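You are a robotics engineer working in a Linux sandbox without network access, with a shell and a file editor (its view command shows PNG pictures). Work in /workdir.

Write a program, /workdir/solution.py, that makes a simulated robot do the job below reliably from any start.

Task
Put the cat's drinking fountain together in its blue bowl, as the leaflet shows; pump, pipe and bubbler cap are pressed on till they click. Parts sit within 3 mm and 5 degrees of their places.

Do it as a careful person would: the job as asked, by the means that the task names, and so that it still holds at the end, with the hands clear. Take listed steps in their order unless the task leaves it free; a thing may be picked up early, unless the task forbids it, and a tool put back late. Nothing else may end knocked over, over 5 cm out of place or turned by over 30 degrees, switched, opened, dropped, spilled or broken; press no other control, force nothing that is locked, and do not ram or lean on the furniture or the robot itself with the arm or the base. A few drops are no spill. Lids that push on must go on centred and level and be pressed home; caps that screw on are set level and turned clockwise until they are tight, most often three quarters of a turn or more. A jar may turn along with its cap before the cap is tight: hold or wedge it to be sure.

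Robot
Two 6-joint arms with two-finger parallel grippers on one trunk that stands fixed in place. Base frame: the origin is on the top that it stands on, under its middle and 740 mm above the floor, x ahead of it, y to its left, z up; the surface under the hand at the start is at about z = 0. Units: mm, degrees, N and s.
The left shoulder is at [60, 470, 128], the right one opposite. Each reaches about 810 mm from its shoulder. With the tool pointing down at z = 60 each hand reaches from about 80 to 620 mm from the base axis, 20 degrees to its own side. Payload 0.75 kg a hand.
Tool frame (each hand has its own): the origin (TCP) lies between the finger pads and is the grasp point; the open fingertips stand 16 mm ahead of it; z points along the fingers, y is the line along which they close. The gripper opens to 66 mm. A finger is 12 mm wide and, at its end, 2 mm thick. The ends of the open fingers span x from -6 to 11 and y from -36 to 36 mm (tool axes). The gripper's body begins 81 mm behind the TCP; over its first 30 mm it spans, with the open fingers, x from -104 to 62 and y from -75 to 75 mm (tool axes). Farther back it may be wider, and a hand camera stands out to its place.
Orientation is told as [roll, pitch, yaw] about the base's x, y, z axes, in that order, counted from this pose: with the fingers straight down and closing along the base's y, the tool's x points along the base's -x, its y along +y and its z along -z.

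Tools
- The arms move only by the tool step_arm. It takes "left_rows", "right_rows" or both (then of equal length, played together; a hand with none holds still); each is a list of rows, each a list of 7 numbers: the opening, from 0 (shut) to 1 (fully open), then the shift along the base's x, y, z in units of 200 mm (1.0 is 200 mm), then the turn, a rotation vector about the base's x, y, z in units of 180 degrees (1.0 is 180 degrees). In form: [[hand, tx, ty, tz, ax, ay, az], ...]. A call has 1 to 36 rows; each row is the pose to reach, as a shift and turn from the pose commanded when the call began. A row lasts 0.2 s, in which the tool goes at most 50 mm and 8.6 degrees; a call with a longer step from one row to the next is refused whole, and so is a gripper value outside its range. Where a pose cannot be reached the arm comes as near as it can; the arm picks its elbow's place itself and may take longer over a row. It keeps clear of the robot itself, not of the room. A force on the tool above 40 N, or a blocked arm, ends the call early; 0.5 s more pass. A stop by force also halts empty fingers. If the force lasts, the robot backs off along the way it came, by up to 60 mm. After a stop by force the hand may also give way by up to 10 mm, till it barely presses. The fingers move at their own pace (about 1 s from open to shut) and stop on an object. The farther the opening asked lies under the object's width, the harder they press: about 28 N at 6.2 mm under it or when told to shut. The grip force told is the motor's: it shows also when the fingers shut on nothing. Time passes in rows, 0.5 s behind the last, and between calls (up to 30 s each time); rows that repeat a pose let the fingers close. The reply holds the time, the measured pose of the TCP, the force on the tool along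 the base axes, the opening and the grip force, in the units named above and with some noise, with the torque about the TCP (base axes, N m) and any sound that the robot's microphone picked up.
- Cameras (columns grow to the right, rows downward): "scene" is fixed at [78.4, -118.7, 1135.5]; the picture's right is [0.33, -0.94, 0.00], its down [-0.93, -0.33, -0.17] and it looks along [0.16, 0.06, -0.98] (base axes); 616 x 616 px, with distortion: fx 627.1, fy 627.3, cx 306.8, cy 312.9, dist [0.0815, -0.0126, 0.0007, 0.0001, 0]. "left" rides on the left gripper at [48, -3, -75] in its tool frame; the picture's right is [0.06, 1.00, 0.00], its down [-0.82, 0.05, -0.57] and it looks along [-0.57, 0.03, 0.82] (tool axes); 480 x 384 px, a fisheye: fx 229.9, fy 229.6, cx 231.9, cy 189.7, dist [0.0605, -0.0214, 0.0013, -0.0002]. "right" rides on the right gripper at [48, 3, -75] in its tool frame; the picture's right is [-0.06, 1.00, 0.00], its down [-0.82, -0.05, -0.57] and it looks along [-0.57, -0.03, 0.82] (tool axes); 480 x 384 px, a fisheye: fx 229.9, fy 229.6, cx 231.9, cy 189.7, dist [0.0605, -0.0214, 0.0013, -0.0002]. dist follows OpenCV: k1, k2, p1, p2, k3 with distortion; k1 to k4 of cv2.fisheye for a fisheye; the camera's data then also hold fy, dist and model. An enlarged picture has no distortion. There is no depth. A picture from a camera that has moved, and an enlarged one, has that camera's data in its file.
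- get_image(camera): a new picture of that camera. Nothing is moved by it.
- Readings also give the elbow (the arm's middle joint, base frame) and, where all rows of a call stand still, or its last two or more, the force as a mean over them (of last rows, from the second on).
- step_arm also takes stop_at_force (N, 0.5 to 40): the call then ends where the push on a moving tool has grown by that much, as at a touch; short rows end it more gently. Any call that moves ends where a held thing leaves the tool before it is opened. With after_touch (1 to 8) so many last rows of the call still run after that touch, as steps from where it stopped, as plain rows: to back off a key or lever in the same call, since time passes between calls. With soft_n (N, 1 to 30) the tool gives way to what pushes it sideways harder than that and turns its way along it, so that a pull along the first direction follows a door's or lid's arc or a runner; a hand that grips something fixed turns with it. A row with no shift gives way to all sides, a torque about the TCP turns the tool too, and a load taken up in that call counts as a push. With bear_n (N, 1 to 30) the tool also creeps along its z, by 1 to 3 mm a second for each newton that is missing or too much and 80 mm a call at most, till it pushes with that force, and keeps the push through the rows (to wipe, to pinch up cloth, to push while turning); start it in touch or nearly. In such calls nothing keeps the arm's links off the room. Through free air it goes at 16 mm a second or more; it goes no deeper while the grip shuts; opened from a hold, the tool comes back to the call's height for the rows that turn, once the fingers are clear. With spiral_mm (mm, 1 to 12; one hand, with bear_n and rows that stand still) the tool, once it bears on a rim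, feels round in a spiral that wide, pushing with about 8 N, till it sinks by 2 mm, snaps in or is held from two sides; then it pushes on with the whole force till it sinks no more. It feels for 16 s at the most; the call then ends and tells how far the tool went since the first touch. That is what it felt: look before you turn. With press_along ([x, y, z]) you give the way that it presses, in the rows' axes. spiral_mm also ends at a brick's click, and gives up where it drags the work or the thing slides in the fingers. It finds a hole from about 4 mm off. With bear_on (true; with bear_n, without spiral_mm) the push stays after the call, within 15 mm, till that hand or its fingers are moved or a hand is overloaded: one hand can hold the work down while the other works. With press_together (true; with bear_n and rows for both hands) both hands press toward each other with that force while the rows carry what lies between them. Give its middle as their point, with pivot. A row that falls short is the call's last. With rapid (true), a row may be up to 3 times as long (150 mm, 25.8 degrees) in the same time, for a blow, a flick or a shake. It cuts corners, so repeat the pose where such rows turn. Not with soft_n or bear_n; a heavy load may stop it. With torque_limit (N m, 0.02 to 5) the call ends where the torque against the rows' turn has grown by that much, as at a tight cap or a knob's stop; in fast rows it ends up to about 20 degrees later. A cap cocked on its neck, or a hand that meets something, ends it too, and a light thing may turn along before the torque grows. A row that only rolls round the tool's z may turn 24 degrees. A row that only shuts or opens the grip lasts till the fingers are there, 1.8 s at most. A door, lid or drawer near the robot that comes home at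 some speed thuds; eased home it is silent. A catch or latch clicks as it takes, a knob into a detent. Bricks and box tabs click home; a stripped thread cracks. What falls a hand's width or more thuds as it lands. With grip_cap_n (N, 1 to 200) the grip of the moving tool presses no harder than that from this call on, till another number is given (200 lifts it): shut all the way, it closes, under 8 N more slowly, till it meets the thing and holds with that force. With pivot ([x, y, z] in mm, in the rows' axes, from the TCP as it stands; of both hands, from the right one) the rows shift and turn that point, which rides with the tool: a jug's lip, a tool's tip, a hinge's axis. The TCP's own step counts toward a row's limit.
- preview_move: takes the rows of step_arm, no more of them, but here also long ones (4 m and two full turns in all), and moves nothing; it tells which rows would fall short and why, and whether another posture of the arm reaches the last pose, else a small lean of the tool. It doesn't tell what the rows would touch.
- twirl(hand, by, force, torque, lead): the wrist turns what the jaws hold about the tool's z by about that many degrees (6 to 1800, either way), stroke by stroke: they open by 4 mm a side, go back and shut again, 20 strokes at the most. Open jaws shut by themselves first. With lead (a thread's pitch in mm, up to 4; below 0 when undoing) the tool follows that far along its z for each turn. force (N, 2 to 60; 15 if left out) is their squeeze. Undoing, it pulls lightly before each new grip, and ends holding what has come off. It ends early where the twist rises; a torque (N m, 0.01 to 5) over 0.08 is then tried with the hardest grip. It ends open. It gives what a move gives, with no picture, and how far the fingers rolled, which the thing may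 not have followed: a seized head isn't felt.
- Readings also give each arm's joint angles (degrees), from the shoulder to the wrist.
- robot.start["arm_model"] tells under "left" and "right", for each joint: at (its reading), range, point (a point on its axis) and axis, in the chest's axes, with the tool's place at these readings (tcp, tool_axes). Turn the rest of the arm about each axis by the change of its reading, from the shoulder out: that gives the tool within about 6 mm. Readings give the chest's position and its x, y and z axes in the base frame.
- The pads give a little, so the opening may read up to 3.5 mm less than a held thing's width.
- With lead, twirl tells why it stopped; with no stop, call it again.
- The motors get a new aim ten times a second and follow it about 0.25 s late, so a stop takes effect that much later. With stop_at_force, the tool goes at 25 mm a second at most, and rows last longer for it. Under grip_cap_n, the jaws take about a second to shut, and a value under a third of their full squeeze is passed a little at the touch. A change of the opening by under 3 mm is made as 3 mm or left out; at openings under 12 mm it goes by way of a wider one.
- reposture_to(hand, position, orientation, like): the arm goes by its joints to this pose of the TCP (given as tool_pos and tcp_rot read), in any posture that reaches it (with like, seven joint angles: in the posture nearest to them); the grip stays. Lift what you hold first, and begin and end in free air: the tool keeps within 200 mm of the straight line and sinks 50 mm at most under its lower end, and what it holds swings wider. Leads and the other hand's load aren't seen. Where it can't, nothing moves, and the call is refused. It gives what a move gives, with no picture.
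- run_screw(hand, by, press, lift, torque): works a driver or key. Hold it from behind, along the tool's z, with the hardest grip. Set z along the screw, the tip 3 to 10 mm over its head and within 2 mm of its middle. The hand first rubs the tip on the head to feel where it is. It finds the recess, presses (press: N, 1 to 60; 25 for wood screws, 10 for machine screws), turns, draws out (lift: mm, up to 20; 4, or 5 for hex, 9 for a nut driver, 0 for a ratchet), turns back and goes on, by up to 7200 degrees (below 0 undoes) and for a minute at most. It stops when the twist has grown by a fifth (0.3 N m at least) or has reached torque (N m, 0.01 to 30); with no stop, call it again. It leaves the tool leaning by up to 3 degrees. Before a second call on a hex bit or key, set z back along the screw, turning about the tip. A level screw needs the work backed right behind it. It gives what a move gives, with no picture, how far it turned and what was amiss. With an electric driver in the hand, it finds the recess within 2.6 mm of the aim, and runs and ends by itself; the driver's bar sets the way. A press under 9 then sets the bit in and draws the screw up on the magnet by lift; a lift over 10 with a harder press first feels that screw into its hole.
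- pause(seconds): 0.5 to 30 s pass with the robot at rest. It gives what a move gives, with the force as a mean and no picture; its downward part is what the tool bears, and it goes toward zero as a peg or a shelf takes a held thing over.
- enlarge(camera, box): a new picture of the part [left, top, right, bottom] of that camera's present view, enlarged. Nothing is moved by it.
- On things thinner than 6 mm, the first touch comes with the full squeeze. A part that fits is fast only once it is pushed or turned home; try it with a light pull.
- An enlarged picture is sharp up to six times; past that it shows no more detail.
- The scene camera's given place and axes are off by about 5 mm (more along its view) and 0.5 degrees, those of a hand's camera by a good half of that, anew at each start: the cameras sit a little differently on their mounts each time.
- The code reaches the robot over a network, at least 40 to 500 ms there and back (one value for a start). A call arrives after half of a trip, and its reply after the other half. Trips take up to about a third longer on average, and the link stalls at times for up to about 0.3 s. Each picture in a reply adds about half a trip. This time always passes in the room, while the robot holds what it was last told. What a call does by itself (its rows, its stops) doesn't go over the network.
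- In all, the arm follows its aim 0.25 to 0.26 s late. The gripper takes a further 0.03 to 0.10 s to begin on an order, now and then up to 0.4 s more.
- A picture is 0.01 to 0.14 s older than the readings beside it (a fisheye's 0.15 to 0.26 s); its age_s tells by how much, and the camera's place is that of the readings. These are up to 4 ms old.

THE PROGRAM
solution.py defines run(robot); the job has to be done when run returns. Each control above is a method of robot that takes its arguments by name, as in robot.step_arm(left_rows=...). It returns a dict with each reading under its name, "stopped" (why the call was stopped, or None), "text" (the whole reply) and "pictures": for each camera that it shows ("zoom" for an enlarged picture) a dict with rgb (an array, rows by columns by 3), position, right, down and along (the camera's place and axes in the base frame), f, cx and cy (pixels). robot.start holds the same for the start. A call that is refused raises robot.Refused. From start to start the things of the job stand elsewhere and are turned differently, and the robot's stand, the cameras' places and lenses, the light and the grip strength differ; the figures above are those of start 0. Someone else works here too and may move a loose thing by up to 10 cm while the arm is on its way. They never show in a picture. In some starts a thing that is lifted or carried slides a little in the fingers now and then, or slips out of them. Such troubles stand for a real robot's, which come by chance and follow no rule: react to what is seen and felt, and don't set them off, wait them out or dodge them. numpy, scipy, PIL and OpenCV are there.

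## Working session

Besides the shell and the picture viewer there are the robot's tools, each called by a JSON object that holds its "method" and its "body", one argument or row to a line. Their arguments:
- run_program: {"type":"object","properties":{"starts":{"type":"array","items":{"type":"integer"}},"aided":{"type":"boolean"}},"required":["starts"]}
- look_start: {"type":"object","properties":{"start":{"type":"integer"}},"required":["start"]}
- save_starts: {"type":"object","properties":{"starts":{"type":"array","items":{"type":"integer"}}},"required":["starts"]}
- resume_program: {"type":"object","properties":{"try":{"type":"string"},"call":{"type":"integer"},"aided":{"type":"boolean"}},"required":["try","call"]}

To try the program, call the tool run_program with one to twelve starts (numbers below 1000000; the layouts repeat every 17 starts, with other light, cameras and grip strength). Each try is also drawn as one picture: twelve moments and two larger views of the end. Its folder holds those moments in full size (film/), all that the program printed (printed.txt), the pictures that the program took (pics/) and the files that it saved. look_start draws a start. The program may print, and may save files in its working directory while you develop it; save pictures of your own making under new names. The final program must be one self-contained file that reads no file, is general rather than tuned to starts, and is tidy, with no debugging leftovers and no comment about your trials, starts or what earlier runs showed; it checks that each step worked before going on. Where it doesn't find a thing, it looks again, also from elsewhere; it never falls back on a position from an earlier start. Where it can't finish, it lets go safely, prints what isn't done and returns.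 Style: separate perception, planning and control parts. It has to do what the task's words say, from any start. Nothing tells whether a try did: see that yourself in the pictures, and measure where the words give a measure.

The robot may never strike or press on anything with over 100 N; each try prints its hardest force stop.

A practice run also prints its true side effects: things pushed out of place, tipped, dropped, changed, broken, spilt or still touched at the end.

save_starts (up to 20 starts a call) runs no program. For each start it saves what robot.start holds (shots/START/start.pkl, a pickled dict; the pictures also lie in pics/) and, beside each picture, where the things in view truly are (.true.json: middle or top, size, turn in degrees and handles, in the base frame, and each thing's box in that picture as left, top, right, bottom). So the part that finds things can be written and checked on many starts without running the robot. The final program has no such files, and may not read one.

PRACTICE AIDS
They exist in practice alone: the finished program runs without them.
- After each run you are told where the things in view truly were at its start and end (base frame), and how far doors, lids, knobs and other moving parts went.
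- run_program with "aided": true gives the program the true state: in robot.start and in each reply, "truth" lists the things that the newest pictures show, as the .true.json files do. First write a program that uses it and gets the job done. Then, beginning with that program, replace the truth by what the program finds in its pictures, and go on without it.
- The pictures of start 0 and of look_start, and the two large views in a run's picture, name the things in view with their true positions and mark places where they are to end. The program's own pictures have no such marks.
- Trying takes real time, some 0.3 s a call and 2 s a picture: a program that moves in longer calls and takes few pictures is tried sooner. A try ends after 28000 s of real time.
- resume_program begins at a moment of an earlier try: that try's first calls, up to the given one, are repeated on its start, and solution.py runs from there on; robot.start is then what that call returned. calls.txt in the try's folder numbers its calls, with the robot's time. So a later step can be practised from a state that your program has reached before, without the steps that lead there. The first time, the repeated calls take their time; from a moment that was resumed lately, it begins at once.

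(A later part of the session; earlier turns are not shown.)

View /workdir/tmp/a.png

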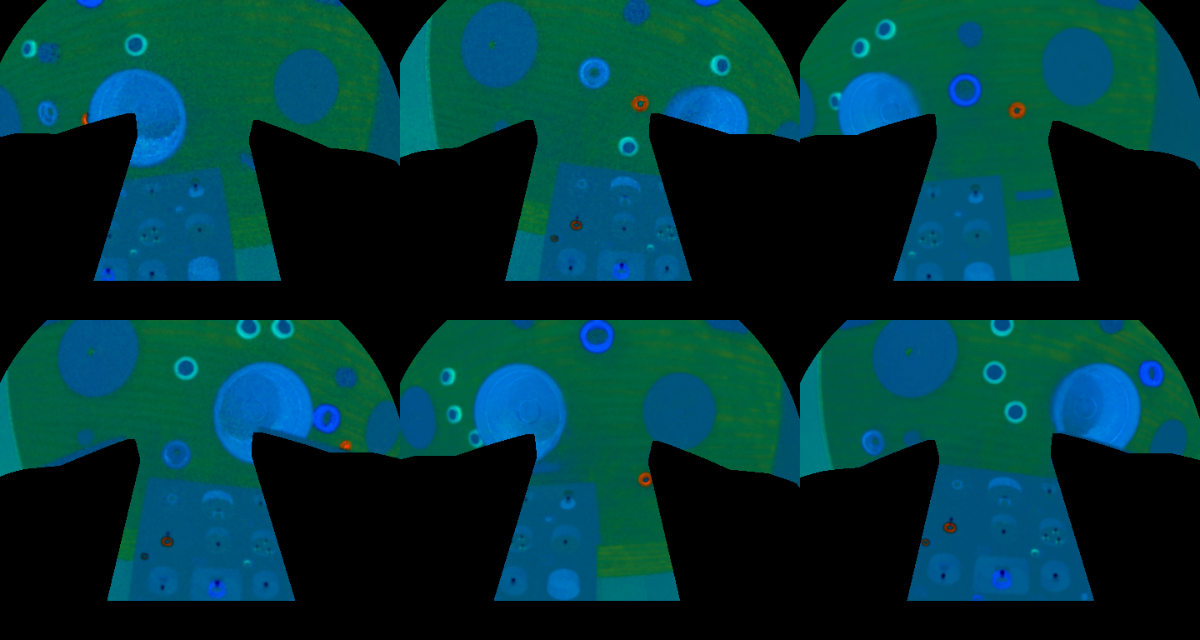

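```bash
cd /workdir; ls; ls src dev runs; wc -l src/*.py; cat src/a_geometry.py src/b_shapes.py
```

```text
dev
mont.py
pics
runs
shots
solution.py
src
start0
tmp
dev:
__pycache__
aid.py
base.py
cal.pkl
dims.py
fing.pkl
fr.py
fr2.py
fr3.py
lib.py
mont.py
prof.py
replay.py
snaps.py
t1.py
t10.py
t11.py
t12.py
t2.py
t3.py
t4.py
t5.py
t6.py
t7.py
t8.py
t9.py
views009.pkl

runs:
002_start1
003_start2
004_start0
005_start11
005_start14
005_start16
006_start0
006_start16
007_start0
008_start0
009_start0
010_start18
010_start19
010_start21
010_start25
010_start28
010_start29
010_start30
010_start33

src:
a_geometry.py
b_shapes.py
c_edges.py
d_hand.py
e_world.py
h_plan.py
k_arm.py
m_job.py
  106 src/a_geometry.py
  120 src/b_shapes.py
  217 src/c_edges.py
  102 src/d_hand.py
  124 src/e_world.py
  241 src/h_plan.py
  156 src/k_arm.py
  165 src/m_job.py
 1231 total
"""Puts the cat's drinking fountain together in its bowl, in the order of the leaflet."""
from itertools import product

import cv2
import numpy as np
from scipy import ndimage
from scipy.linalg import block_diag
from scipy.spatial.transform import Rotation

# ======================================================================================
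# Geometry. Lengths are in mm, angles in degrees, poses are 4 x 4 matrices.
# ======================================================================================

UP = np.array([0.0, 0.0, 1.0])
TOOL_DOWN = np.diag([-1.0, 1.0, -1.0])


def unit(v):
    v = np.asarray(v, float)
    return v / (np.linalg.norm(v, axis=-1, keepdims=True) + 1e-12)


def rot_y(angle):
    c, s = np.cos(np.radians(angle)), np.sin(np.radians(angle))
    return np.array([[c, 0, s], [0, 1.0, 0], [-s, 0, c]])


def rot_z(angle):
    c, s = np.cos(np.radians(angle)), np.sin(np.radians(angle))
    return np.array([[c, -s, 0], [s, c, 0], [0, 0, 1.0]])


def rot_vec(vector):
    return Rotation.from_rotvec(vector, degrees=True).as_matrix()


def vec_of(rotation):
    return Rotation.from_matrix(rotation).as_rotvec(degrees=True)


def angle_between(a, b):
    return float(np.degrees(np.arccos(np.clip(unit(a) @ unit(b), -1, 1))))


def rot_between(a, b):
    """The shortest turn that takes direction a to direction b."""
    return rot_vec(unit(np.cross(a, b) + [1e-12, 0, 0]) * angle_between(a, b))


def bearing(v):
    return float(np.degrees(np.arctan2(v[1], v[0])))


def pose(position=(0, 0, 0), rotation=np.eye(3)):
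    matrix = np.eye(4)
    matrix[:3, :3], matrix[:3, 3] = rotation, position
    return matrix


def inverse(matrix):
    return pose(-matrix[:3, :3].T @ matrix[:3, 3], matrix[:3, :3].T)


def apply(matrix, points):
    return np.asarray(points, float) @ matrix[:3, :3].T + matrix[:3, 3]


def shifted(matrix, shift):
    return pose(matrix[:3, 3] + shift, matrix[:3, :3])


def twist(six):
    """A small pose change from three shifts and a rotation vector."""
    return pose(six[:3], rot_vec(six[3:]))


def six_of(matrix):
    return np.r_[matrix[:3, 3], vec_of(matrix[:3, :3])]


def nudged(matrix, six):
    """The pose shifted and turned about its own origin, in the base's axes."""
    return pose(matrix[:3, 3] + six[:3], rot_vec(six[3:]) @ matrix[:3, :3])


def difference(target, matrix):
    """The shift and turn, in the base's axes, that nudge the pose to the target."""
    return np.r_[target[:3, 3] - matrix[:3, 3], vec_of(target[:3, :3] @ matrix[:3, :3].T)]


def carried(lever):
    """Maps a body's small shift and turn at one point to those at the end of the lever."""
    matrix = np.eye(6)
    matrix[:3, 3:] = np.radians(np.cross(np.eye(3), lever)).T
    return matrix


def circle(radius, height, count, centre=(0, 0)):
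    a = np.arange(count) * 2 * np.pi / count
    return np.stack([centre[0] + radius * np.cos(a), centre[1] + radius * np.sin(a),
                     np.full(count, float(height))], 1)


def tool_rotation(heading, lean):
    """Fingers down and leaning toward the heading; the hand camera looks that way too."""
    return rot_z(heading) @ rot_y(-lean) @ TOOL_DOWN


# ======================================================================================
# The parts: bodies of revolution, standing on z = 0 as they are to be fitted.
# ======================================================================================

class Shape:
    """A cross-section of (radius, height, weight) corners, anticlockwise, and painted circles.

    The weight tells how well a corner shows where it does not lie on the outline.
    """

    def __init__(self, section, marks=(), fittings=()):
        section = np.array(section, float)
        self.start, self.end = section[:, :2], np.roll(section[:, :2], -1, 0)
        faces = (self.end - self.start)[:, ::-1] * [1, -1]
        self.edges = [(*corner, np.array([faces[i - 1], faces[i]])) for i, corner in enumerate(section) if corner[0]]
        self.edges += [(*mark, np.zeros((2, 2))) for mark in marks]
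        self.fittings = fittings
        self.radius, self.height = section[:, 0].max(), section[:, 1].max()

    def outline(self, eye, spacing):
        """Points, tangents and weights along the edges and the outline seen from the eye."""
        points, tangents, weights = [], [], []
        for radius, height, weight, faces in self.edges:
            ring = circle(radius, height, int(np.clip(2 * np.pi * radius / spacing, 14, 150)))
            sight = np.stack([ring[:, :2] @ eye[:2] / radius - radius, eye[2] - ring[:, 2]], 1)
            weight = np.where((sight @ faces.T).prod(1) < 0, max(weight, 1.0), weight)
            ring = ring[weight > 0]
            points.append(ring)
            tangents.append(unit(ring[:, [1, 0, 2]] * [-1, 1, 0]))
            weights.append(weight[weight > 0])
        reach, facing = np.hypot(eye[0], eye[1]) + 1e-9, np.arctan2(eye[1], eye[0])
        for (r0, z0), (r1, z1) in zip(self.start, self.end):
            if z1 - z0 < 2.6 or r0 == 0:
                continue
            cosine = (r0 + (r1 - r0) / (z1 - z0) * (eye[2] - z0)) / reach
            if abs(cosine) >= 1:
                continue
            count = max(1, int((z1 - z0) / spacing))
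            t = (np.arange(count)[:, None] + 0.5) / count
            for a in facing + np.arccos(cosine) * np.array([1, -1]):
                foot = np.array([r0 * np.cos(a), r0 * np.sin(a), z0])
                span = np.array([r1 * np.cos(a), r1 * np.sin(a), z1]) - foot
                points.append(foot + t * span)
                tangents.append(np.tile(unit(span), (count, 1)))
                weights.append(np.ones(count))
        for shape, place in self.fittings:
            p, t, w = shape.outline(eye - place, spacing)
            points.append(p + place)
            tangents.append(t)
            weights.append(w)
        return np.vstack(points), np.vstack(tangents), np.concatenate(weights)

    def hides(self, points, eye):
        """Which of the points this body hides from the eye."""
        ray = unit(eye - points)
        hidden = np.zeros(len(points), bool)
        middle = UP * self.height / 2 - points
        miss = np.linalg.norm(np.cross(middle, ray), axis=1)
        near = miss < np.hypot(self.radius, self.height / 2)
        p, d = points[near, None, :], ray[near, None, :]
        (r0, z0), (r1, z1) = self.start.T, self.end.T
        flat = z0 == z1
        slope = (r1 - r0) / np.where(flat, 1, z1 - z0)
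        base, growth = r0 + slope * (p[..., 2] - z0), slope * d[..., 2]
        a = d[..., 0] ** 2 + d[..., 1] ** 2 - growth ** 2
        b = p[..., 0] * d[..., 0] + p[..., 1] * d[..., 1] - base * growth
        c = p[..., 0] ** 2 + p[..., 1] ** 2 - base ** 2
        limit = np.linalg.norm(eye - p, axis=-1)
        with np.errstate(all="ignore"):
            t = (z0 - p[..., 2]) / d[..., 2]
            r = np.hypot(p[..., 0] + t * d[..., 0], p[..., 1] + t * d[..., 1])
            hit = flat & (t > 0.3) & (t < limit) & ((r - r0) * (r - r1) < 0)
            root = np.sqrt(b * b - a * c)
            for t in ((-b + root) / a, (-b - root) / a):
                z = p[..., 2] + t * d[..., 2]
                hit |= ~flat & (t > 0.3) & (t < limit) & ((z - z0) * (z - z1) < 0)
        hidden[near] = hit.any(1)
        for shape, place in self.fittings:
            hidden |= shape.hides(points - place, eye - place)
        return hidden

    def distance(self, points):
        """How far the points are from the body's surface."""
        flat = np.stack([np.hypot(points[:, 0], points[:, 1]), points[:, 2]], 1)[:, None] - self.start
        side = self.end - self.start
        t = np.clip((flat * side).sum(2) / (side * side).sum(1), 0, 1)
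        distance = np.linalg.norm(flat - t[..., None] * side, axis=2).min(1)
        for shape, place in self.fittings:
            distance = np.minimum(distance, shape.distance(points - place))
        return distance


POCKET_CIRCLE, TRAY_FLOOR = 47.0, 3.0
POCKET = Shape([(23.8, 3, 0.4), (23.8, 9, 1), (22.0, 9, 0.7), (20.8, 7.8, 0.2), (20.8, 3.3, 0.4)])
POCKET_PLACES = circle(POCKET_CIRCLE, 0, 3)
SHAPES = {
    "bowl": Shape([(0, 0, 0), (80, 0, 0), (82.4, 4, 0), (87.4, 78, 0), (86.8, 80, 0), (83.7, 80, 0.4),
                   (81.6, 50, 0.7), (75.1, 50, 0.8), (74.1, 8, 0.5), (26.5, 8, 0.3), (26.5, 13.8, 1),
                   (23.9, 13.6, 0.8), (22.6, 12.2, 0), (22.6, 8, 0.1), (0, 8, 0)]),
    "pump": Shape([(0, 0, 0), (20.7, 0, 0), (22, 1.3, 1), (22, 32.4, 1), (20.5, 34, 0.5), (6, 34, 0.3),
                   (6, 46, 0.4), (4.8, 48, 0.4), (0, 48, 0)], marks=[(22.2, 12, 1), (22.2, 24, 1)]),
    "sleeve": Shape([(22.9, 1.5, 0.5), (24.2, 0, 0), (29.5, 0, 1), (29.5, 26, 1), (22.9, 26, 1)]),
    "pipe": Shape([(7.4, 0, 0.7), (12, 0, 1), (12, 6, 1), (9, 6, 0.5), (9, 88.1, 0.5), (7.8, 90, 0.6),
                   (6.2, 90, 1), (6.2, 1.2, 0)]),
    "tray": Shape([(9.7, 1.7, 0.7), (11.2, 0, 0), (78, 0, 0), (79.5, 1.4, 0.7), (79.5, 8, 1), (76.5, 8, 1),
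                   (76.5, 3, 0.3), (15, 3, 0.5), (15, 24, 1), (9.7, 24, 1)],
                  fittings=[(POCKET, place) for place in POCKET_PLACES]),
    "pod": Shape([(0, 0, 0), (19, 0, 0), (20, 1, 1), (20, 16, 1), (19, 17, 0.4), (0, 17, 0)],
                 marks=[(16.5, 17.05, 1.5)]),
    "dish": Shape([(9.7, 1.7, 0.7), (11.2, 0, 0), (78, 0, 0), (82, 5, 0), (89, 5, 0), (89, 8, 0.7), (78.3, 8, 1),
                   (75.5, 3, 0.5), (16, 3, 0.7), (16, 20, 1), (9.7, 20, 1.5)]),
    "ring": Shape([(9.4, 1.2, 0.5), (10.8, 0, 0), (14.8, 0, 0), (16, 1.2, 1), (16, 8.8, 1), (14.8, 10, 0.4),
                   (10.8, 10, 0.5), (9.4, 8.8, 1)]),
    "cup": Shape([(9.7, 1.6, 0.7), (11.2, 0, 0), (20, 0, 0), (21, 1.4, 0.3), (29, 10, 1), (29, 20, 1), (26, 20, 1),
                  (26, 10, 0.6), (20, 4, 0.6), (9.7, 4, 1)]),
    "cap": Shape([(9.3, 0, 0), (16, 0, 1), (16, 15, 0.2), (12.2, 20, 0), (7, 22.3, 0), (3.5, 23, 1.5),
                  (0, 23, 0), (0, 14, 0), (9.3, 14, 0)]),
}
```

```bash
cd /workdir; cat src/c_edges.py src/d_hand.py
```

```text
# ======================================================================================
# Perception: pictures, and fitting known edges to them.
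# ======================================================================================

FISHEYE_RADIUS = 258


class View:
    """A hand camera's picture, plain or enlarged, and the pose that is taken for its camera."""

    def __init__(self, picture):
        self.rgb = picture["rgb"].astype(np.float32)
        self.size = np.array(self.rgb.shape[1::-1])
        self.focal = np.array([picture["f"], picture.get("fy", picture["f"])])
        self.centre = np.array([picture["cx"], picture["cy"]])
        self.fisheye, self.dist = picture.get("model") == "fisheye", picture.get("dist")
        u, _, vt = np.linalg.svd(np.array([picture["right"], picture["down"], picture["along"]]).T)
        self.pose = pose(picture["position"], u @ vt)
        self.clear = np.ones(self.rgb.shape[:2], np.uint8)
        if self.fisheye:
            self.clear[:] = 0
            cv2.circle(self.clear, tuple(int(c) for c in self.centre), FISHEYE_RADIUS, 1, -1)

    def bent(self, angle):
        """How far from the centre, in focal lengths, a ray at this angle to the axis shows."""
        if self.fisheye:
            angle = np.minimum(angle, 1.6)
            return angle * np.polyval([*self.dist[::-1], 1], angle ** 2)
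        return np.tan(np.minimum(angle, 1.35))

    def pixels(self, points):
        """Where points, given in the camera's frame, show in the picture."""
        r = np.linalg.norm(points[..., :2], axis=-1, keepdims=True) + 1e-9
        return points[..., :2] / r * self.bent(np.arctan2(r, points[..., 2:])) * self.focal + self.centre

    def project(self, points):
        return self.pixels(apply(inverse(self.pose), points))

    def ground(self, pixels, height):
        """Where the pixels' rays meet a level plane."""
        flat = (pixels - self.centre) / self.focal
        angles = np.linspace(0, 1.35, 400)
        angle = np.interp(np.linalg.norm(flat, axis=-1, keepdims=True), self.bent(angles), angles)
        rays = np.concatenate([unit(flat) * np.sin(angle), np.cos(angle)], -1) @ self.pose[:3, :3].T
        return self.pose[:3, 3] + rays * (height - self.pose[2, 3]) / np.minimum(rays[..., 2:], -1e-3)

    def shows(self, pixels):
        u, v = np.moveaxis(np.round(pixels).astype(int), -1, 0)
        inside = (u > 1) & (v > 1) & (u < self.size[0] - 2) & (v < self.size[1] - 2)
        return inside & (self.clear[np.where(inside, v, 0), np.where(inside, u, 0)] > 0)

    def cover(self, points):
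        """The mask of the convex outline round the points."""
        mask = np.zeros_like(self.clear)
        cv2.fillConvexPoly(mask, cv2.convexHull(self.project(points).round().astype(np.int32)), 1)
        return mask > 0


def sample(image, pixels):
    """The image at the pixels, of any array shape, interpolated."""
    flat = pixels.reshape(-1, 2).astype(np.float32)
    grid = np.vstack([flat, np.zeros((-len(flat) % 1024, 2), np.float32)]).reshape(-1, 1024, 2)
    values = cv2.remap(image, grid, None, cv2.INTER_LINEAR, borderMode=cv2.BORDER_REPLICATE)
    return values.reshape(len(grid) * 1024, -1)[:len(flat)].reshape(*pixels.shape[:-1], -1)


class Model:
    """Bodies that move as one: (shape, pose in the model) pairs."""

    def __init__(self, bodies):
        self.bodies = list(bodies)

    def corners(self, place):
        """Points round the model's outside, when it stands at the place."""
        return np.vstack([apply(place @ body, circle(radius, height, 16))
                          for shape, body in self.bodies for radius, height in shape.start])

    def hides(self, points, eye):
        hidden = np.zeros(len(points), bool)
        for shape, place in self.bodies:
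            back = inverse(place)
            hidden |= shape.hides(apply(back, points), apply(back, eye))
        return hidden

    def outline(self, eye, focal):
        """The edges that can be seen from the eye, about every four pixels."""
        pieces = []
        for shape, place in self.bodies:
            local = apply(inverse(place), eye)
            points, tangents, weights = shape.outline(local, 4 * np.linalg.norm(local) / focal)
            pieces.append((apply(place, points), tangents @ place[:3, :3].T, weights))
        points, tangents, weights = (np.concatenate(part) for part in zip(*pieces))
        seen = ~self.hides(points + 0.02 * unit(eye - points), eye)
        return points[seen], tangents[seen], weights[seen]


class EdgeProbe:
    """The picture's edges across each edge point of a model at a given pose."""

    STEP = 0.5

    def __init__(self, view, model, place, reach, screens=()):
        to_camera = inverse(view.pose) @ place
        eye = inverse(to_camera)[:3, 3]
        points, tangents, weights = model.outline(eye, view.focal[0])
        keep = view.shows(view.pixels(apply(to_camera, points)))
        for screen, screen_place in screens:
            back = inverse(screen_place) @ place
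            keep[keep] = ~screen.hides(apply(back, points[keep]), apply(back, eye))
        self.points, tangents, self.weights = points[keep], tangents[keep], weights[keep]
        self.count = len(self.points)
        if self.count < 8:
            self.count = 0
            return

        def image_of(p):
            return view.pixels(apply(to_camera, p))

        self.pixels = image_of(self.points)
        along = unit(image_of(self.points + 0.05 * tangents) - self.pixels)
        self.normals = along[:, ::-1] * [1, -1]
        moves = [np.tile(axis, (self.count, 1)) for axis in np.eye(3)]
        moves += [np.radians(np.cross(axis, self.points)) for axis in np.eye(3)]
        self.slopes = np.stack([((image_of(self.points + 0.01 * move) - self.pixels) * self.normals).sum(1) * 100
                                for move in moves], 1)
        self.offsets = np.arange(-reach, reach + 0.1, self.STEP)
        line = self.pixels[:, None] + self.offsets[:, None] * self.normals[:, None]
        colour = np.mean([sample(view.rgb, line + side * along[:, None]) for side in (-1.6, 0, 1.6)], 0)
        change = np.linalg.norm(ndimage.gaussian_filter1d(colour, 1.3, axis=1, order=1), axis=2) / self.STEP
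        change *= view.shows(line)
        left, middle, right = change[:, :-2], change[:, 1:-1], change[:, 2:]
        row, column = np.nonzero((middle > left) & (middle >= right) & (left > 0) & (right > 0))
        a, b, c = left[row, column], middle[row, column], right[row, column]
        contrast = b / (ndimage.uniform_filter1d(colour.mean(2), 7, axis=1)[row, column + 1] + 25)
        self.peaks = np.zeros(change.shape)
        self.places = np.tile(self.offsets, (self.count, 1))
        self.peaks[row, column + 1] = contrast ** 2 / (contrast ** 2 + 0.07 ** 2)
        self.places[row, column + 1] += self.STEP * 0.5 * (a - c) / (a - 2 * b + c)

    def attraction(self, width):
        """For each offset of each point: how well its best edge suits, and where that edge lies."""
        best, target = np.zeros(self.peaks.shape), np.zeros(self.peaks.shape)
        span = int(np.ceil(2.5 * width / self.STEP))
        peaks, places = (np.pad(table, ((0, 0), (span, span))) for table in (self.peaks, self.places))
        for start in range(2 * span + 1):
            window = slice(start, start + len(self.offsets))
            suits = peaks[:, window] * np.exp(-0.5 * ((places[:, window] - self.offsets) / width) ** 2)
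            better = suits > best
            best[better], target[better] = suits[better], places[:, window][better]
        return best, target

    def pull(self, tables, changes):
        index = np.round((changes @ self.slopes.T - self.offsets[0]) / self.STEP).astype(int)
        inside = (index >= 0) & (index < len(self.offsets))
        rows, index = np.arange(self.count), np.where(inside, index, 0)
        return tables[0][rows, index] * inside * self.weights, tables[1][rows, index]


class Fit:
    """A model's fitted pose, the edges' information and pull there, and the share of edges found."""

    def __init__(self, place, information, pull, support, count):
        self.pose, self.information, self.pull = place, information, pull
        self.support, self.count = support, count


EDGE_NOISE = 1.5


def fit_model(views, model, guess, spread, screens=(), tries=120):
    """Fits the model's pose to the edges in the views.

    spread is the doubt in the guess: a 6 x 6 covariance or six deviations, in the model's axes.
    screens are (model, pose) pairs that may hide it. Many starting poses are tried at once.
    """
    spread = np.asarray(spread, float)
    covariance = np.diag(spread ** 2) if spread.ndim == 1 else spread
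    covariance = covariance + 1e-6 * np.eye(6)
    prior = np.linalg.inv(covariance)
    scatter = np.random.default_rng(0).multivariate_normal(np.zeros(6), covariance, tries)
    scatter[0] = 0
    place = guess
    for stage in range(3):
        probes = [EdgeProbe(view, model, place, 4, screens) for view in views]
        views_used = [view for view, probe in zip(views, probes) if probe.count]
        probes = [probe for probe in probes if probe.count]
        if not probes:
            return Fit(guess, np.zeros((6, 6)), np.zeros(6), 0.0, 0)
        changes, widths = np.zeros((1, 6)), (1.0, 0.7, 0.7)
        if stage < 2:
            changes = scatter
            doubt = max(np.percentile((scatter @ probe.slopes.T).std(0), 80) for probe in probes)
            if stage == 1:
                changes, doubt = scatter[:tries // 3] * min(1, 2.0 / (doubt + 1e-6)), min(doubt, 2.0)
            probes = [EdgeProbe(view, model, place, int(min(2.5 * doubt + 4, 60)), screens) for view in views_used]
            widths = np.geomspace(np.clip(doubt / 3, 1.0, 4.0), 0.8, 4)
        so_far = six_of(inverse(guess) @ place)
        for width in widths:
            tables = [probe.attraction(width) for probe in probes]
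            for _ in range(4):
                information, push = np.zeros((len(changes), 6, 6)), np.zeros((len(changes), 6))
                score = np.zeros(len(changes))
                for probe, table in zip(probes, tables):
                    weight, target = probe.pull(table, changes)
                    pairs = (probe.slopes[:, :, None] * probe.slopes[:, None, :]).reshape(-1, 36)
                    information += (weight @ pairs).reshape(-1, 6, 6) / EDGE_NOISE ** 2
                    push += (weight * target) @ probe.slopes / EDGE_NOISE ** 2
                    score += weight.sum(1)
                changes = np.linalg.solve(information + prior, (push - prior @ so_far)[..., None])[..., 0]
        total = changes + so_far
        best = np.argmax(score - 0.5 * ((total @ prior) * total).sum(1))
        place = place @ twist(changes[best])
    weight_sum = sum(probe.weights.sum() for probe in probes)
    return Fit(place, information[best], prior @ total[best], score[best] / weight_sum,
               sum(probe.count for probe in probes))


# ======================================================================================
# The robot's build: fingers, hand camera and the arm's kinematics.
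# ======================================================================================

FULL_OPENING = 66.0
FINGERTIP = 16.0
UPPER_ARM_BEND = 11.225


class Fingers:
    """The two fingers in the tool's frame, at a given opening."""

    EDGES = np.array([[(9.2, 0.8, 12.2), (16.1, 15.3, -21.9)],
                      [(1.1, -0.1, 16.2), (-3.1, 0.1, 15.0)],
                      [(-2.9, 0.15, 14.1), (-16.1, 3.8, -23.3)]])
    BLOCKS = ([(8.5, -0.3, 16.5), (8.5, 2, 16.5), (-3.5, -0.3, 16.5), (-3.5, 2, 16.5),
               (21, 6, -40), (21, 24, -40), (-32, 7.5, -58), (-32, 28, -58)],
              [(23, 6.5, -33), (23, 27, -33), (27, 7, -44), (27, 29, -44),
               (20, 7, -85), (20, 34, -85), (-32, 8, -60), (-32, 8, -85), (-32, 34, -85), (-32, 30, -58)])

    def __init__(self, gap):
        self.gap = gap

    def both(self, points):
        one = np.asarray(points, float) + [0, self.gap / 2, 0]
        return one, one * [1, -1, 1]

    def outline(self, eye, focal):
        points, tangents = [], []
        for a, b in np.concatenate(self.both(self.EDGES)):
            count = int(np.linalg.norm(b - a) * 0.7) + 4
            points.append(np.linspace(a, b, count))
            tangents.append(np.tile(unit(b - a), (count, 1)))
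        return np.vstack(points), np.vstack(tangents), np.ones(sum(map(len, points)))

    def blank(self, view, mount):
        """Marks the part of a hand camera's view that the gripper fills."""
        mask = np.zeros_like(view.clear)
        for block in self.BLOCKS:
            for corners in self.both(block):
                t = np.linspace(0, 1, 9)[:, None, None, None]
                points = apply(inverse(mount), (corners[:, None] * t + corners * (1 - t)).reshape(-1, 3))
                points = points[points[:, 2] > 0.35 * np.linalg.norm(points, axis=1)]
                cv2.fillConvexPoly(mask, cv2.convexHull(view.pixels(points).round().astype(np.int32)), 1)
        if view.fisheye:
            mask[-45:] = 1
        view.clear[cv2.dilate(mask, np.ones((5, 5), np.uint8)) > 0] = 0


class Linkage:
    """One arm's kinematics. Joint angles are counted alike for both arms."""

    def __init__(self, model, chest):
        points = np.array(model["point"]) + chest
        self.shoulder = points[1]
        self.upper, self.fore = np.linalg.norm(points[3] - points[1]), np.linalg.norm(points[5] - points[3])
        self.hand = np.linalg.norm(model["tcp"] + chest - points[5])
        sense = np.sign(model["axis"][0][2])
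        self.sense = np.array([sense, 1, 1, sense, 1, sense])
        self.limits = np.delete(np.array(model["range"], float), 2, 0)

    def frames(self, q):
        """The tool's pose, a point on each joint's axis, and the axes."""
        base = rot_z(q[0])
        elbow = self.shoulder + (base @ rot_y(q[1] + UPPER_ARM_BEND))[:, 2] * self.upper
        fore = base @ rot_y(q[1] + q[2])
        wrist = elbow + fore[:, 2] * self.fore
        rolled = fore @ rot_z(q[3])
        hand = rolled @ rot_y(q[4]) @ rot_z(q[5])
        return (pose(wrist + hand[:, 2] * self.hand, hand),
                np.array([self.shoulder, self.shoulder, elbow, wrist, wrist, wrist]),
                np.array([UP, base[:, 1], base[:, 1], fore[:, 2], rolled[:, 1], hand[:, 2]]))

    def forward(self, q):
        return self.frames(q)[0]

    def jacobian(self, q):
        """The tool's shift (mm) and turn (degrees) for a degree of each joint."""
        tool, points, axes = self.frames(q)
        return np.vstack([np.radians(np.cross(axes, tool[:3, 3] - points)).T, axes.T])

    def solve(self, tool):
        """The elbow-up joint angles for a pose of the tool, or None beyond the arm's length."""
        wrist = tool[:3, 3] - tool[:3, 2] * self.hand - self.shoulder
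        d = np.linalg.norm(wrist)
        if not 30 < d < self.upper + self.fore - 0.01:
            return None
        heading, slope = bearing(wrist), np.degrees(np.arctan2(np.hypot(wrist[0], wrist[1]), wrist[2]))
        inner = np.degrees(np.arccos((self.upper ** 2 + d * d - self.fore ** 2) / (2 * self.upper * d)))
        outer = np.degrees(np.arccos((self.fore ** 2 + d * d - self.upper ** 2) / (2 * self.fore * d)))
        m = (rot_z(heading) @ rot_y(slope + outer)).T @ tool[:3, :3]
        return np.array([heading, slope - inner - UPPER_ARM_BEND, inner + outer + UPPER_ARM_BEND,
                         bearing(m[:, 2]), angle_between(m[:, 2], UP), bearing([-m[2, 0], m[2, 1]])])

    def loads(self, q):
        """The arm's own weight on each joint, in the hand's weight times a metre."""
        tool, points, axes = self.frames(q)
        masses = ((points[2], 0.39, 2), (points[3], 0.26, 3), (tool[:3, 3] - 100 * tool[:3, 2], 1.0, 6))
        return sum(mass * (np.cross(UP, place - points) * axes).sum(1) * (np.arange(6) < joints)
                   for place, mass, joints in masses) / 1000
```

```bash
cd /workdir; cat src/e_world.py src/h_plan.py
```

```text
# ======================================================================================
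# Perception: where the things are, and how far the arms' readings are off.
# ======================================================================================

SIDES = ("left", "right")


class Thing:
    """A part, or an assembly of parts, at a pose in the base frame."""

    def __init__(self, kind, place):
        self.kind, self.pose = kind, place
        self.model = Model([(SHAPES[kind], pose())])


class World:
    """One Kalman filter over the things' poses and both arms' reading errors.

    An arm's errors are offsets and sag in its joints, offsets of its stand and of its hand,
    and a small remainder that belongs to the present posture alone.
    """

    REMAINDER = np.array([0.4, 0.4, 0.5, 0.15, 0.15, 0.1])
    ARM_SPREAD = np.r_[REMAINDER, [1.5] * 6, [0.5, 0.5, 2.0, 2.0], [2.0, 2.0, 1.5, 0.3, 0.3], [1.0] * 3, [0.3] * 3]

    def __init__(self, links):
        self.links, self.things = links, []
        count = len(self.ARM_SPREAD)
        self.span = {side: slice(i * count, (i + 1) * count) for i, side in enumerate(SIDES)}
        self.errors = {side: np.zeros(count) for side in SIDES}
        self.covariance = np.diag(np.tile(self.ARM_SPREAD, 2) ** 2)
        self.leaflet = None

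    def effects(self, side, q):
        """The shift and turn of the tool for a unit of each of the arm's errors."""
        link = self.links[side]
        tool, joints = link.forward(q), link.jacobian(q)
        return np.hstack([np.eye(6), joints, (joints * link.loads(q))[:, 1:5],
                          carried(tool[:3, 3] - link.shoulder)[:, :5], np.kron(np.eye(2), tool[:3, :3])])

    def tool(self, side, q):
        """Where the tool truly is at these joint readings."""
        return nudged(self.links[side].forward(q), self.effects(side, q) @ self.errors[side])

    def joints(self, side, tool):
        """The joint readings that truly bring the tool to a pose, or None."""
        q = self.links[side].solve(tool)
        for _ in range(2):
            if q is not None:
                q = self.links[side].solve(nudged(tool, -self.effects(side, q) @ self.errors[side]))
        return q

    def moved(self, side, change):
        """Lets go of the remainder as the posture changes."""
        keep = np.exp(-np.abs(change).max() / 25)
        index = np.arange(6) + self.span[side].start
        self.errors[side][:6] *= keep
        self.covariance[index] *= keep
        self.covariance[:, index] *= keep
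        self.covariance[index, index] += (1 - keep ** 2) * self.REMAINDER ** 2

    def index(self, thing):
        return np.arange(6) + 2 * len(self.ARM_SPREAD) + 6 * self.things.index(thing)

    def add(self, thing, spread):
        self.things.append(thing)
        self.covariance = block_diag(self.covariance, np.diag(np.square(spread)))

    def remove(self, thing):
        index = self.index(thing)
        self.covariance = np.delete(np.delete(self.covariance, index, 0), index, 1)
        self.things.remove(thing)

    def doubt(self, thing, spread):
        """Allows for the thing having moved by about this much."""
        index = self.index(thing)
        self.covariance[index, index] += np.square(spread)

    def sensitivity(self, view, thing):
        """How the thing's pose, as seen in a hand's view and in its own axes, hangs on the state."""
        rows = np.zeros((6, len(self.covariance)))
        rows[:, self.index(thing)] = np.eye(6)
        lever = thing.pose[:3, 3] - view.tool[:3, 3]
        rows[:, self.span[view.side]] = -carried(lever) @ self.effects(view.side, view.q)
        return np.kron(np.eye(2), thing.pose[:3, :3].T) @ rows

    def expected_spread(self, view, thing):
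        rows = self.sensitivity(view, thing)
        return rows @ self.covariance @ rows.T + fit_bias(view, thing.model, thing.pose)

    def update(self, view, thing, fit, gate=30.0):
        """Takes in a fit of the thing to the view, unless it is too unlikely."""
        rows = self.sensitivity(view, thing)
        spread = self.expected_spread(view, thing)
        damping = np.linalg.inv(np.eye(6) + fit.information @ spread)
        push = damping @ (fit.information @ six_of(inverse(thing.pose) @ fit.pose) + fit.pull)
        if push @ spread @ push > gate:
            return False
        link = self.covariance @ rows.T
        change = link @ push
        self.covariance -= link @ damping @ fit.information @ link.T
        self.covariance = (self.covariance + self.covariance.T) / 2
        for side in SIDES:
            self.errors[side] += change[self.span[side]]
        for other in self.things:
            other.pose = nudged(other.pose, change[self.index(other)])
        self.place_view(view)
        return True

    def place_view(self, view):
        """Gives a hand camera's view the pose that suits the present estimate."""
        view.tool = self.tool(view.side, view.q)
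        view.pose = view.tool @ view.mount


def fit_bias(view, model, place):
    """The covariance of what a fit gets wrong however many edges it finds: above all, the range."""
    ray = apply(inverse(place), view.pose[:3, 3])
    distance, radius = np.linalg.norm(ray), max(shape.radius for shape, _ in model.bodies)
    blur = 0.1 + 0.25 * distance / view.focal[0]
    return block_diag(np.outer(ray, ray) * (blur / radius) ** 2 + np.eye(3) * blur ** 2,
                      np.eye(3) * np.degrees(blur / radius) ** 2)


# ======================================================================================
# Planning: room for the arm, grasps and routes.
# ======================================================================================

def block_points(corners, spacing):
    """Points on the faces of a block, from its 2 x 2 x 2 corners."""
    corners = np.array(corners, float).reshape(2, 2, 2, 3)
    lengths = [np.linalg.norm(np.diff(corners, axis=axis), axis=3).max() for axis in range(3)]
    steps = np.array(list(product(*(np.linspace(0, 1, int(length / spacing) + 2) for length in lengths))))
    steps = steps[(steps % 1 == 0).any(1)]
    return np.einsum("ni,nj,nk,ijkc->nc", *(np.stack([1 - t, t], 1) for t in steps.T), corners)


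def finger_points(lower, upper, spacing):
    """Points on a piece of finger between two (x range, y range, z) sections."""
    return block_points([(x, y, z) for xs, ys, z in (lower, upper) for x in xs for y in ys], spacing)


class Hull:
    """Points on the gripper, in the tool's frame, each with the room that it must be given."""

    FINGER = np.vstack([finger_points(((-3.5, 8.5), (0, 2), 16), ((-10, 12), (2, 8), -2), 3.5),
                        finger_points(((-10, 12), (2, 8), -2), ((-25, 24), (6, 25), -40), 8),
                        finger_points(((-25, 27), (6, 29), -40), ((-33, 27), (7, 38), -81), 14)])
    BODY = np.vstack([block_points(list(product(*ranges)), 16) for ranges in (
        ((-38, 38), (-75, 75), (-115, -81)),
        ((36, 62), (-16, 16), (-95, -64)),
        ((-104, -38), (-25, 25), (-115, -81)),
        ((-130, -50), (-25, 25), (-160, -115)))])

    def __init__(self, gap, load=None):
        self.points = np.vstack([*Fingers(gap).both(self.FINGER), self.BODY])
        self.room = np.interp(-self.points[:, 2], [-16, 0, 40, 81], [0.5, 2, 5, 9])
        if load is not None:
            shape, place = load
            rims = np.vstack([circle(radius, height, int(8 + radius / 2)) for radius, height in shape.start])
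            self.points = np.vstack([self.points, apply(place, rims)])
            self.room = np.r_[self.room, np.zeros(len(rims))]


LEAFLET_WIDTH, LEAFLET_HEIGHT, LEAFLET_DEPTH, LEAFLET_LEAN = 420.0, 265.0, 193.0, 27.0
TRUNK = (((0, 0), 52, 45), ((0, 0), 38, 100), ((-20, 0), 42, 700))
ARM_STAND = ((105, 22), (70, 170))
WALL_Y = 680.0


def column_distance(points, centre, radius, height):
    return np.maximum(np.hypot(points[:, 0] - centre[0], points[:, 1] - centre[1]) - radius, points[:, 2] - height)


def leaflet_distance(points, place):
    """Distance to the wedge that the leaflet fills; its origin is the middle of its front edge."""
    x, y, z = apply(inverse(place), points).T
    lean = np.radians(LEAFLET_LEAN)
    beyond = np.stack([z * np.sin(lean) - x * np.cos(lean), np.abs(y) - LEAFLET_WIDTH / 2,
                       z - LEAFLET_HEIGHT, x - LEAFLET_DEPTH])
    return np.where(beyond.max(0) > 0, np.linalg.norm(np.maximum(beyond, 0), axis=0), beyond.max(0))


class Space:
    """Tells how much room an arm has in a posture."""

    AMPLE = 30.0

    def __init__(self, world, side, ignore=()):
        self.world, self.side, self.link = world, side, world.links[side]
        self.bodies = [(shape, thing.pose @ place) for thing in world.things if thing not in ignore
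                       for shape, place in thing.model.bodies]
        self.columns = [*TRUNK, *((link.shoulder, *size) for link in world.links.values() for size in ARM_STAND)]

    def clearance(self, points, room, skim):
        above = np.where(skim & (points[:, 2] > room), np.inf, points[:, 2])
        distance = np.minimum(above, WALL_Y - points[:, 1])
        for column in self.columns:
            distance = np.minimum(distance, column_distance(points, *column))
        if self.world.leaflet is not None:
            distance = np.minimum(distance, leaflet_distance(points, self.world.leaflet) - 8)
        least = min(self.AMPLE, (distance - room).min())
        for shape, place in self.bodies:
            local = apply(inverse(place), points)
            near = column_distance(local, (0, 0), shape.radius, shape.height) - room < least
            if near.any():
                least = min(least, (shape.distance(local[near]) - room[near]).min())
        return least

    def room(self, q, hull, skim=False):
        """The least room to spare; with skim, the table counts only where it would be touched."""
        tool, joints, _ = self.link.frames(q)
        spine = np.vstack([np.linspace(joints[2], joints[3], 8), apply(tool, np.outer([-165, -135], UP))])
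        return self.clearance(np.vstack([apply(tool, hull.points), spine]),
                              np.r_[hull.room, [48.0] * len(spine)], skim)

    def strain(self, q):
        """A cost for a stretched arm, a straight wrist and joints near their stops; inf beyond them."""
        if q is None:
            return np.inf
        margins = np.minimum(q - self.link.limits[:, 0], self.link.limits[:, 1] - q)
        margins = np.r_[margins, (q[2] - UPPER_ARM_BEND - 10) / 2, q[4] - 12]
        return np.inf if margins.min() < 4 else (np.maximum(0, 1 - margins / 22) ** 2).sum() * 6

    def cost(self, tool, hull, heights):
        """What speaks against taking the tool straight through these heights over a pose."""
        postures = [self.link.solve(shifted(tool, UP * height)) for height in heights]
        strain = max(self.strain(q) for q in postures)
        if strain == np.inf or np.abs(postures[-1] - postures[0]).max() > 90:
            return np.inf
        least = np.inf
        for q in postures:
            least = min(least, self.room(q, hull, skim=True))
            if least < 0:
                return np.inf
        return strain + 3 * max(0, 1 - least / 8) ** 2

    def route(self, start, goal, hull):
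        """Postures that lead from start to goal with room to spare, or with the most that is found."""
        def raised(q, height):
            higher = self.link.solve(shifted(self.link.forward(q), UP * height))
            near = self.strain(higher) < np.inf and np.abs(higher - q).max() < 90
            return higher if near else q - [0, height / 8, 0, 0, 0, 0]

        def folded(q):
            return np.array([q[0], min(q[1], -20), 85, q[3] / 2, np.clip(q[4], 30, 100), q[5]])

        routes = [[start, goal]]
        for height in (50, 110, 180, 260):
            first, last = raised(start, height), raised(goal, height)
            routes += [[start, first, goal], [start, last, goal], [start, first, last, goal]]
        routes.append([start, raised(start, 60), folded(start), folded(goal), raised(goal, 60), goal])
        ends = self.room(start, hull), self.room(goal, hull)
        best, best_lack = None, np.inf
        for route in routes:
            path = spaced(route, self.link, 20, 8)
            steps = np.arange(len(path))
            needed = np.minimum(np.minimum(ends[0] + 3 * steps, ends[1] + 3 * steps[::-1]) - 1, 22)
            lack = -np.inf
            for q, need in zip(path, needed):
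                lack = max(lack, need - self.room(q, hull))
                if lack >= best_lack:
                    break
            if lack < best_lack:
                best, best_lack = route, lack
            if best_lack <= 0:
                break
        return best


def spaced(route, link, shift, turn):
    """Postures along a route, so close that the tool's steps keep within the shift and the turn."""
    path = [route[0]]
    for a, b in zip(route, route[1:]):
        speeds = np.abs([link.jacobian(q) @ (b - a) for q in np.linspace(a, b, 5)])
        count = max(np.linalg.norm(speeds[:, :3], axis=1).max() / shift,
                    np.linalg.norm(speeds[:, 3:], axis=1).max() / turn)
        path += list(np.linspace(a, b, int(count) + 2)[1:])
    return path


class Hold:
    """How a part is taken: the fingertips' height on it, its width there and the grip's force."""

    def __init__(self, height, width, force=200.0):
        self.height, self.width, self.force = height, width, force
        self.opening, self.release = min(FULL_OPENING, width + 16), min(FULL_OPENING, width + 8)


HOLDS = {"pump": Hold(16, 44), "sleeve": Hold(11, 59, 5), "pipe": Hold(72, 18), "tray": Hold(12, 30),
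         "pod": Hold(8.5, 40), "dish": Hold(7, 32), "ring": Hold(2.2, 32, 8), "cup": Hold(11.5, 58),
         "cap": Hold(7, 32)}
HOVER = 55.0


class Grasp:
    """An arm, the tool's pose in the part's frame, and the part's poses where it is taken and left."""

    def __init__(self, side, grip, source, target, cost):
        self.side, self.grip, self.source, self.target, self.cost = side, grip, source, target, cost


def is_lying(place):
    return abs(place[2, 2]) < 0.5


def spun(place, spin):
    return place @ pose(rotation=rot_z(spin))


def grip_pose(kind, angle, lying):
    """The tool in the part's frame, at an angle to the part's axis, pinching it across that axis."""
    lean = np.radians(abs(abs(angle) - 90 * lying))
    depth = min(7.0, (7.0 - 6 * np.sin(lean)) / np.cos(lean)) if lying else 2.0
    height = HOLDS[kind].height + (0 if lying else depth * np.cos(lean) + 6 * np.sin(lean))
    return pose(UP * height, tool_rotation(0, angle)) @ pose([-2.5, 0, depth - FINGERTIP])


def spins_for(place):
    """The turns of a part about its own axis that leave a grip's closing line level."""
    if is_lying(place):
        return bearing(place[2, :2]) + np.array([0, 180])
    return np.arange(0, 360, 15)


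def best_pose(space, places, grip, hull, heights):
    """Of the part's possible poses, with all their spins, the one that suits the grip best."""
    options = []
    for place in places:
        for spin in spins_for(place):
            part = spun(place, spin)
            q = space.link.solve(part @ grip)
            if space.strain(q) < np.inf:
                options.append((space.strain(q) + (q[3] / 90) ** 2 + 0.3 * (q[5] / 120) ** 2, part))
    best = (np.inf, None)
    for awkward, part in sorted(options, key=lambda option: option[0]):
        if awkward >= best[0]:
            break
        q = space.link.solve(part @ grip)
        cost = space.cost(part @ grip, hull, heights) - space.strain(q) + awkward
        if cost < best[0]:
            best = (cost, part)
    return best


def plan_grasp(world, thing, targets, rise, sides=SIDES):
    """The best way to bring a part to one of the targets, which it enters from the rise above."""
    wide, narrow = Hull(HOLDS[thing.kind].opening), Hull(HOLDS[thing.kind].release)
    lying = is_lying(thing.pose)
    angles = [(-63, 0), (-55, 0.3), (-70, 0.8), (-47, 1.5), (-75, 2)] if lying else [
        (angle, (angle / 18) ** 2) for angle in (0, 6, -6, 12, -12, 18, -18, 24, -24, 30, -30, 36)]
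    best = None
    for (angle, cost), side in product(angles, sides):
        if best and cost >= best.cost:
            break
        space, grip = Space(world, side, [thing]), grip_pose(thing.kind, angle, lying)
        taking, source = best_pose(space, [thing.pose], grip, wide, (0, 20, HOVER))
        if best and cost + taking >= best.cost or source is None:
            continue
        leaving, target = best_pose(space, targets, grip, narrow, (0, rise / 2, rise + 25))
        if target is not None and (best is None or cost + taking + leaving < best.cost):
            best = Grasp(side, grip, source, target, cost + taking + leaving)
    return best
```

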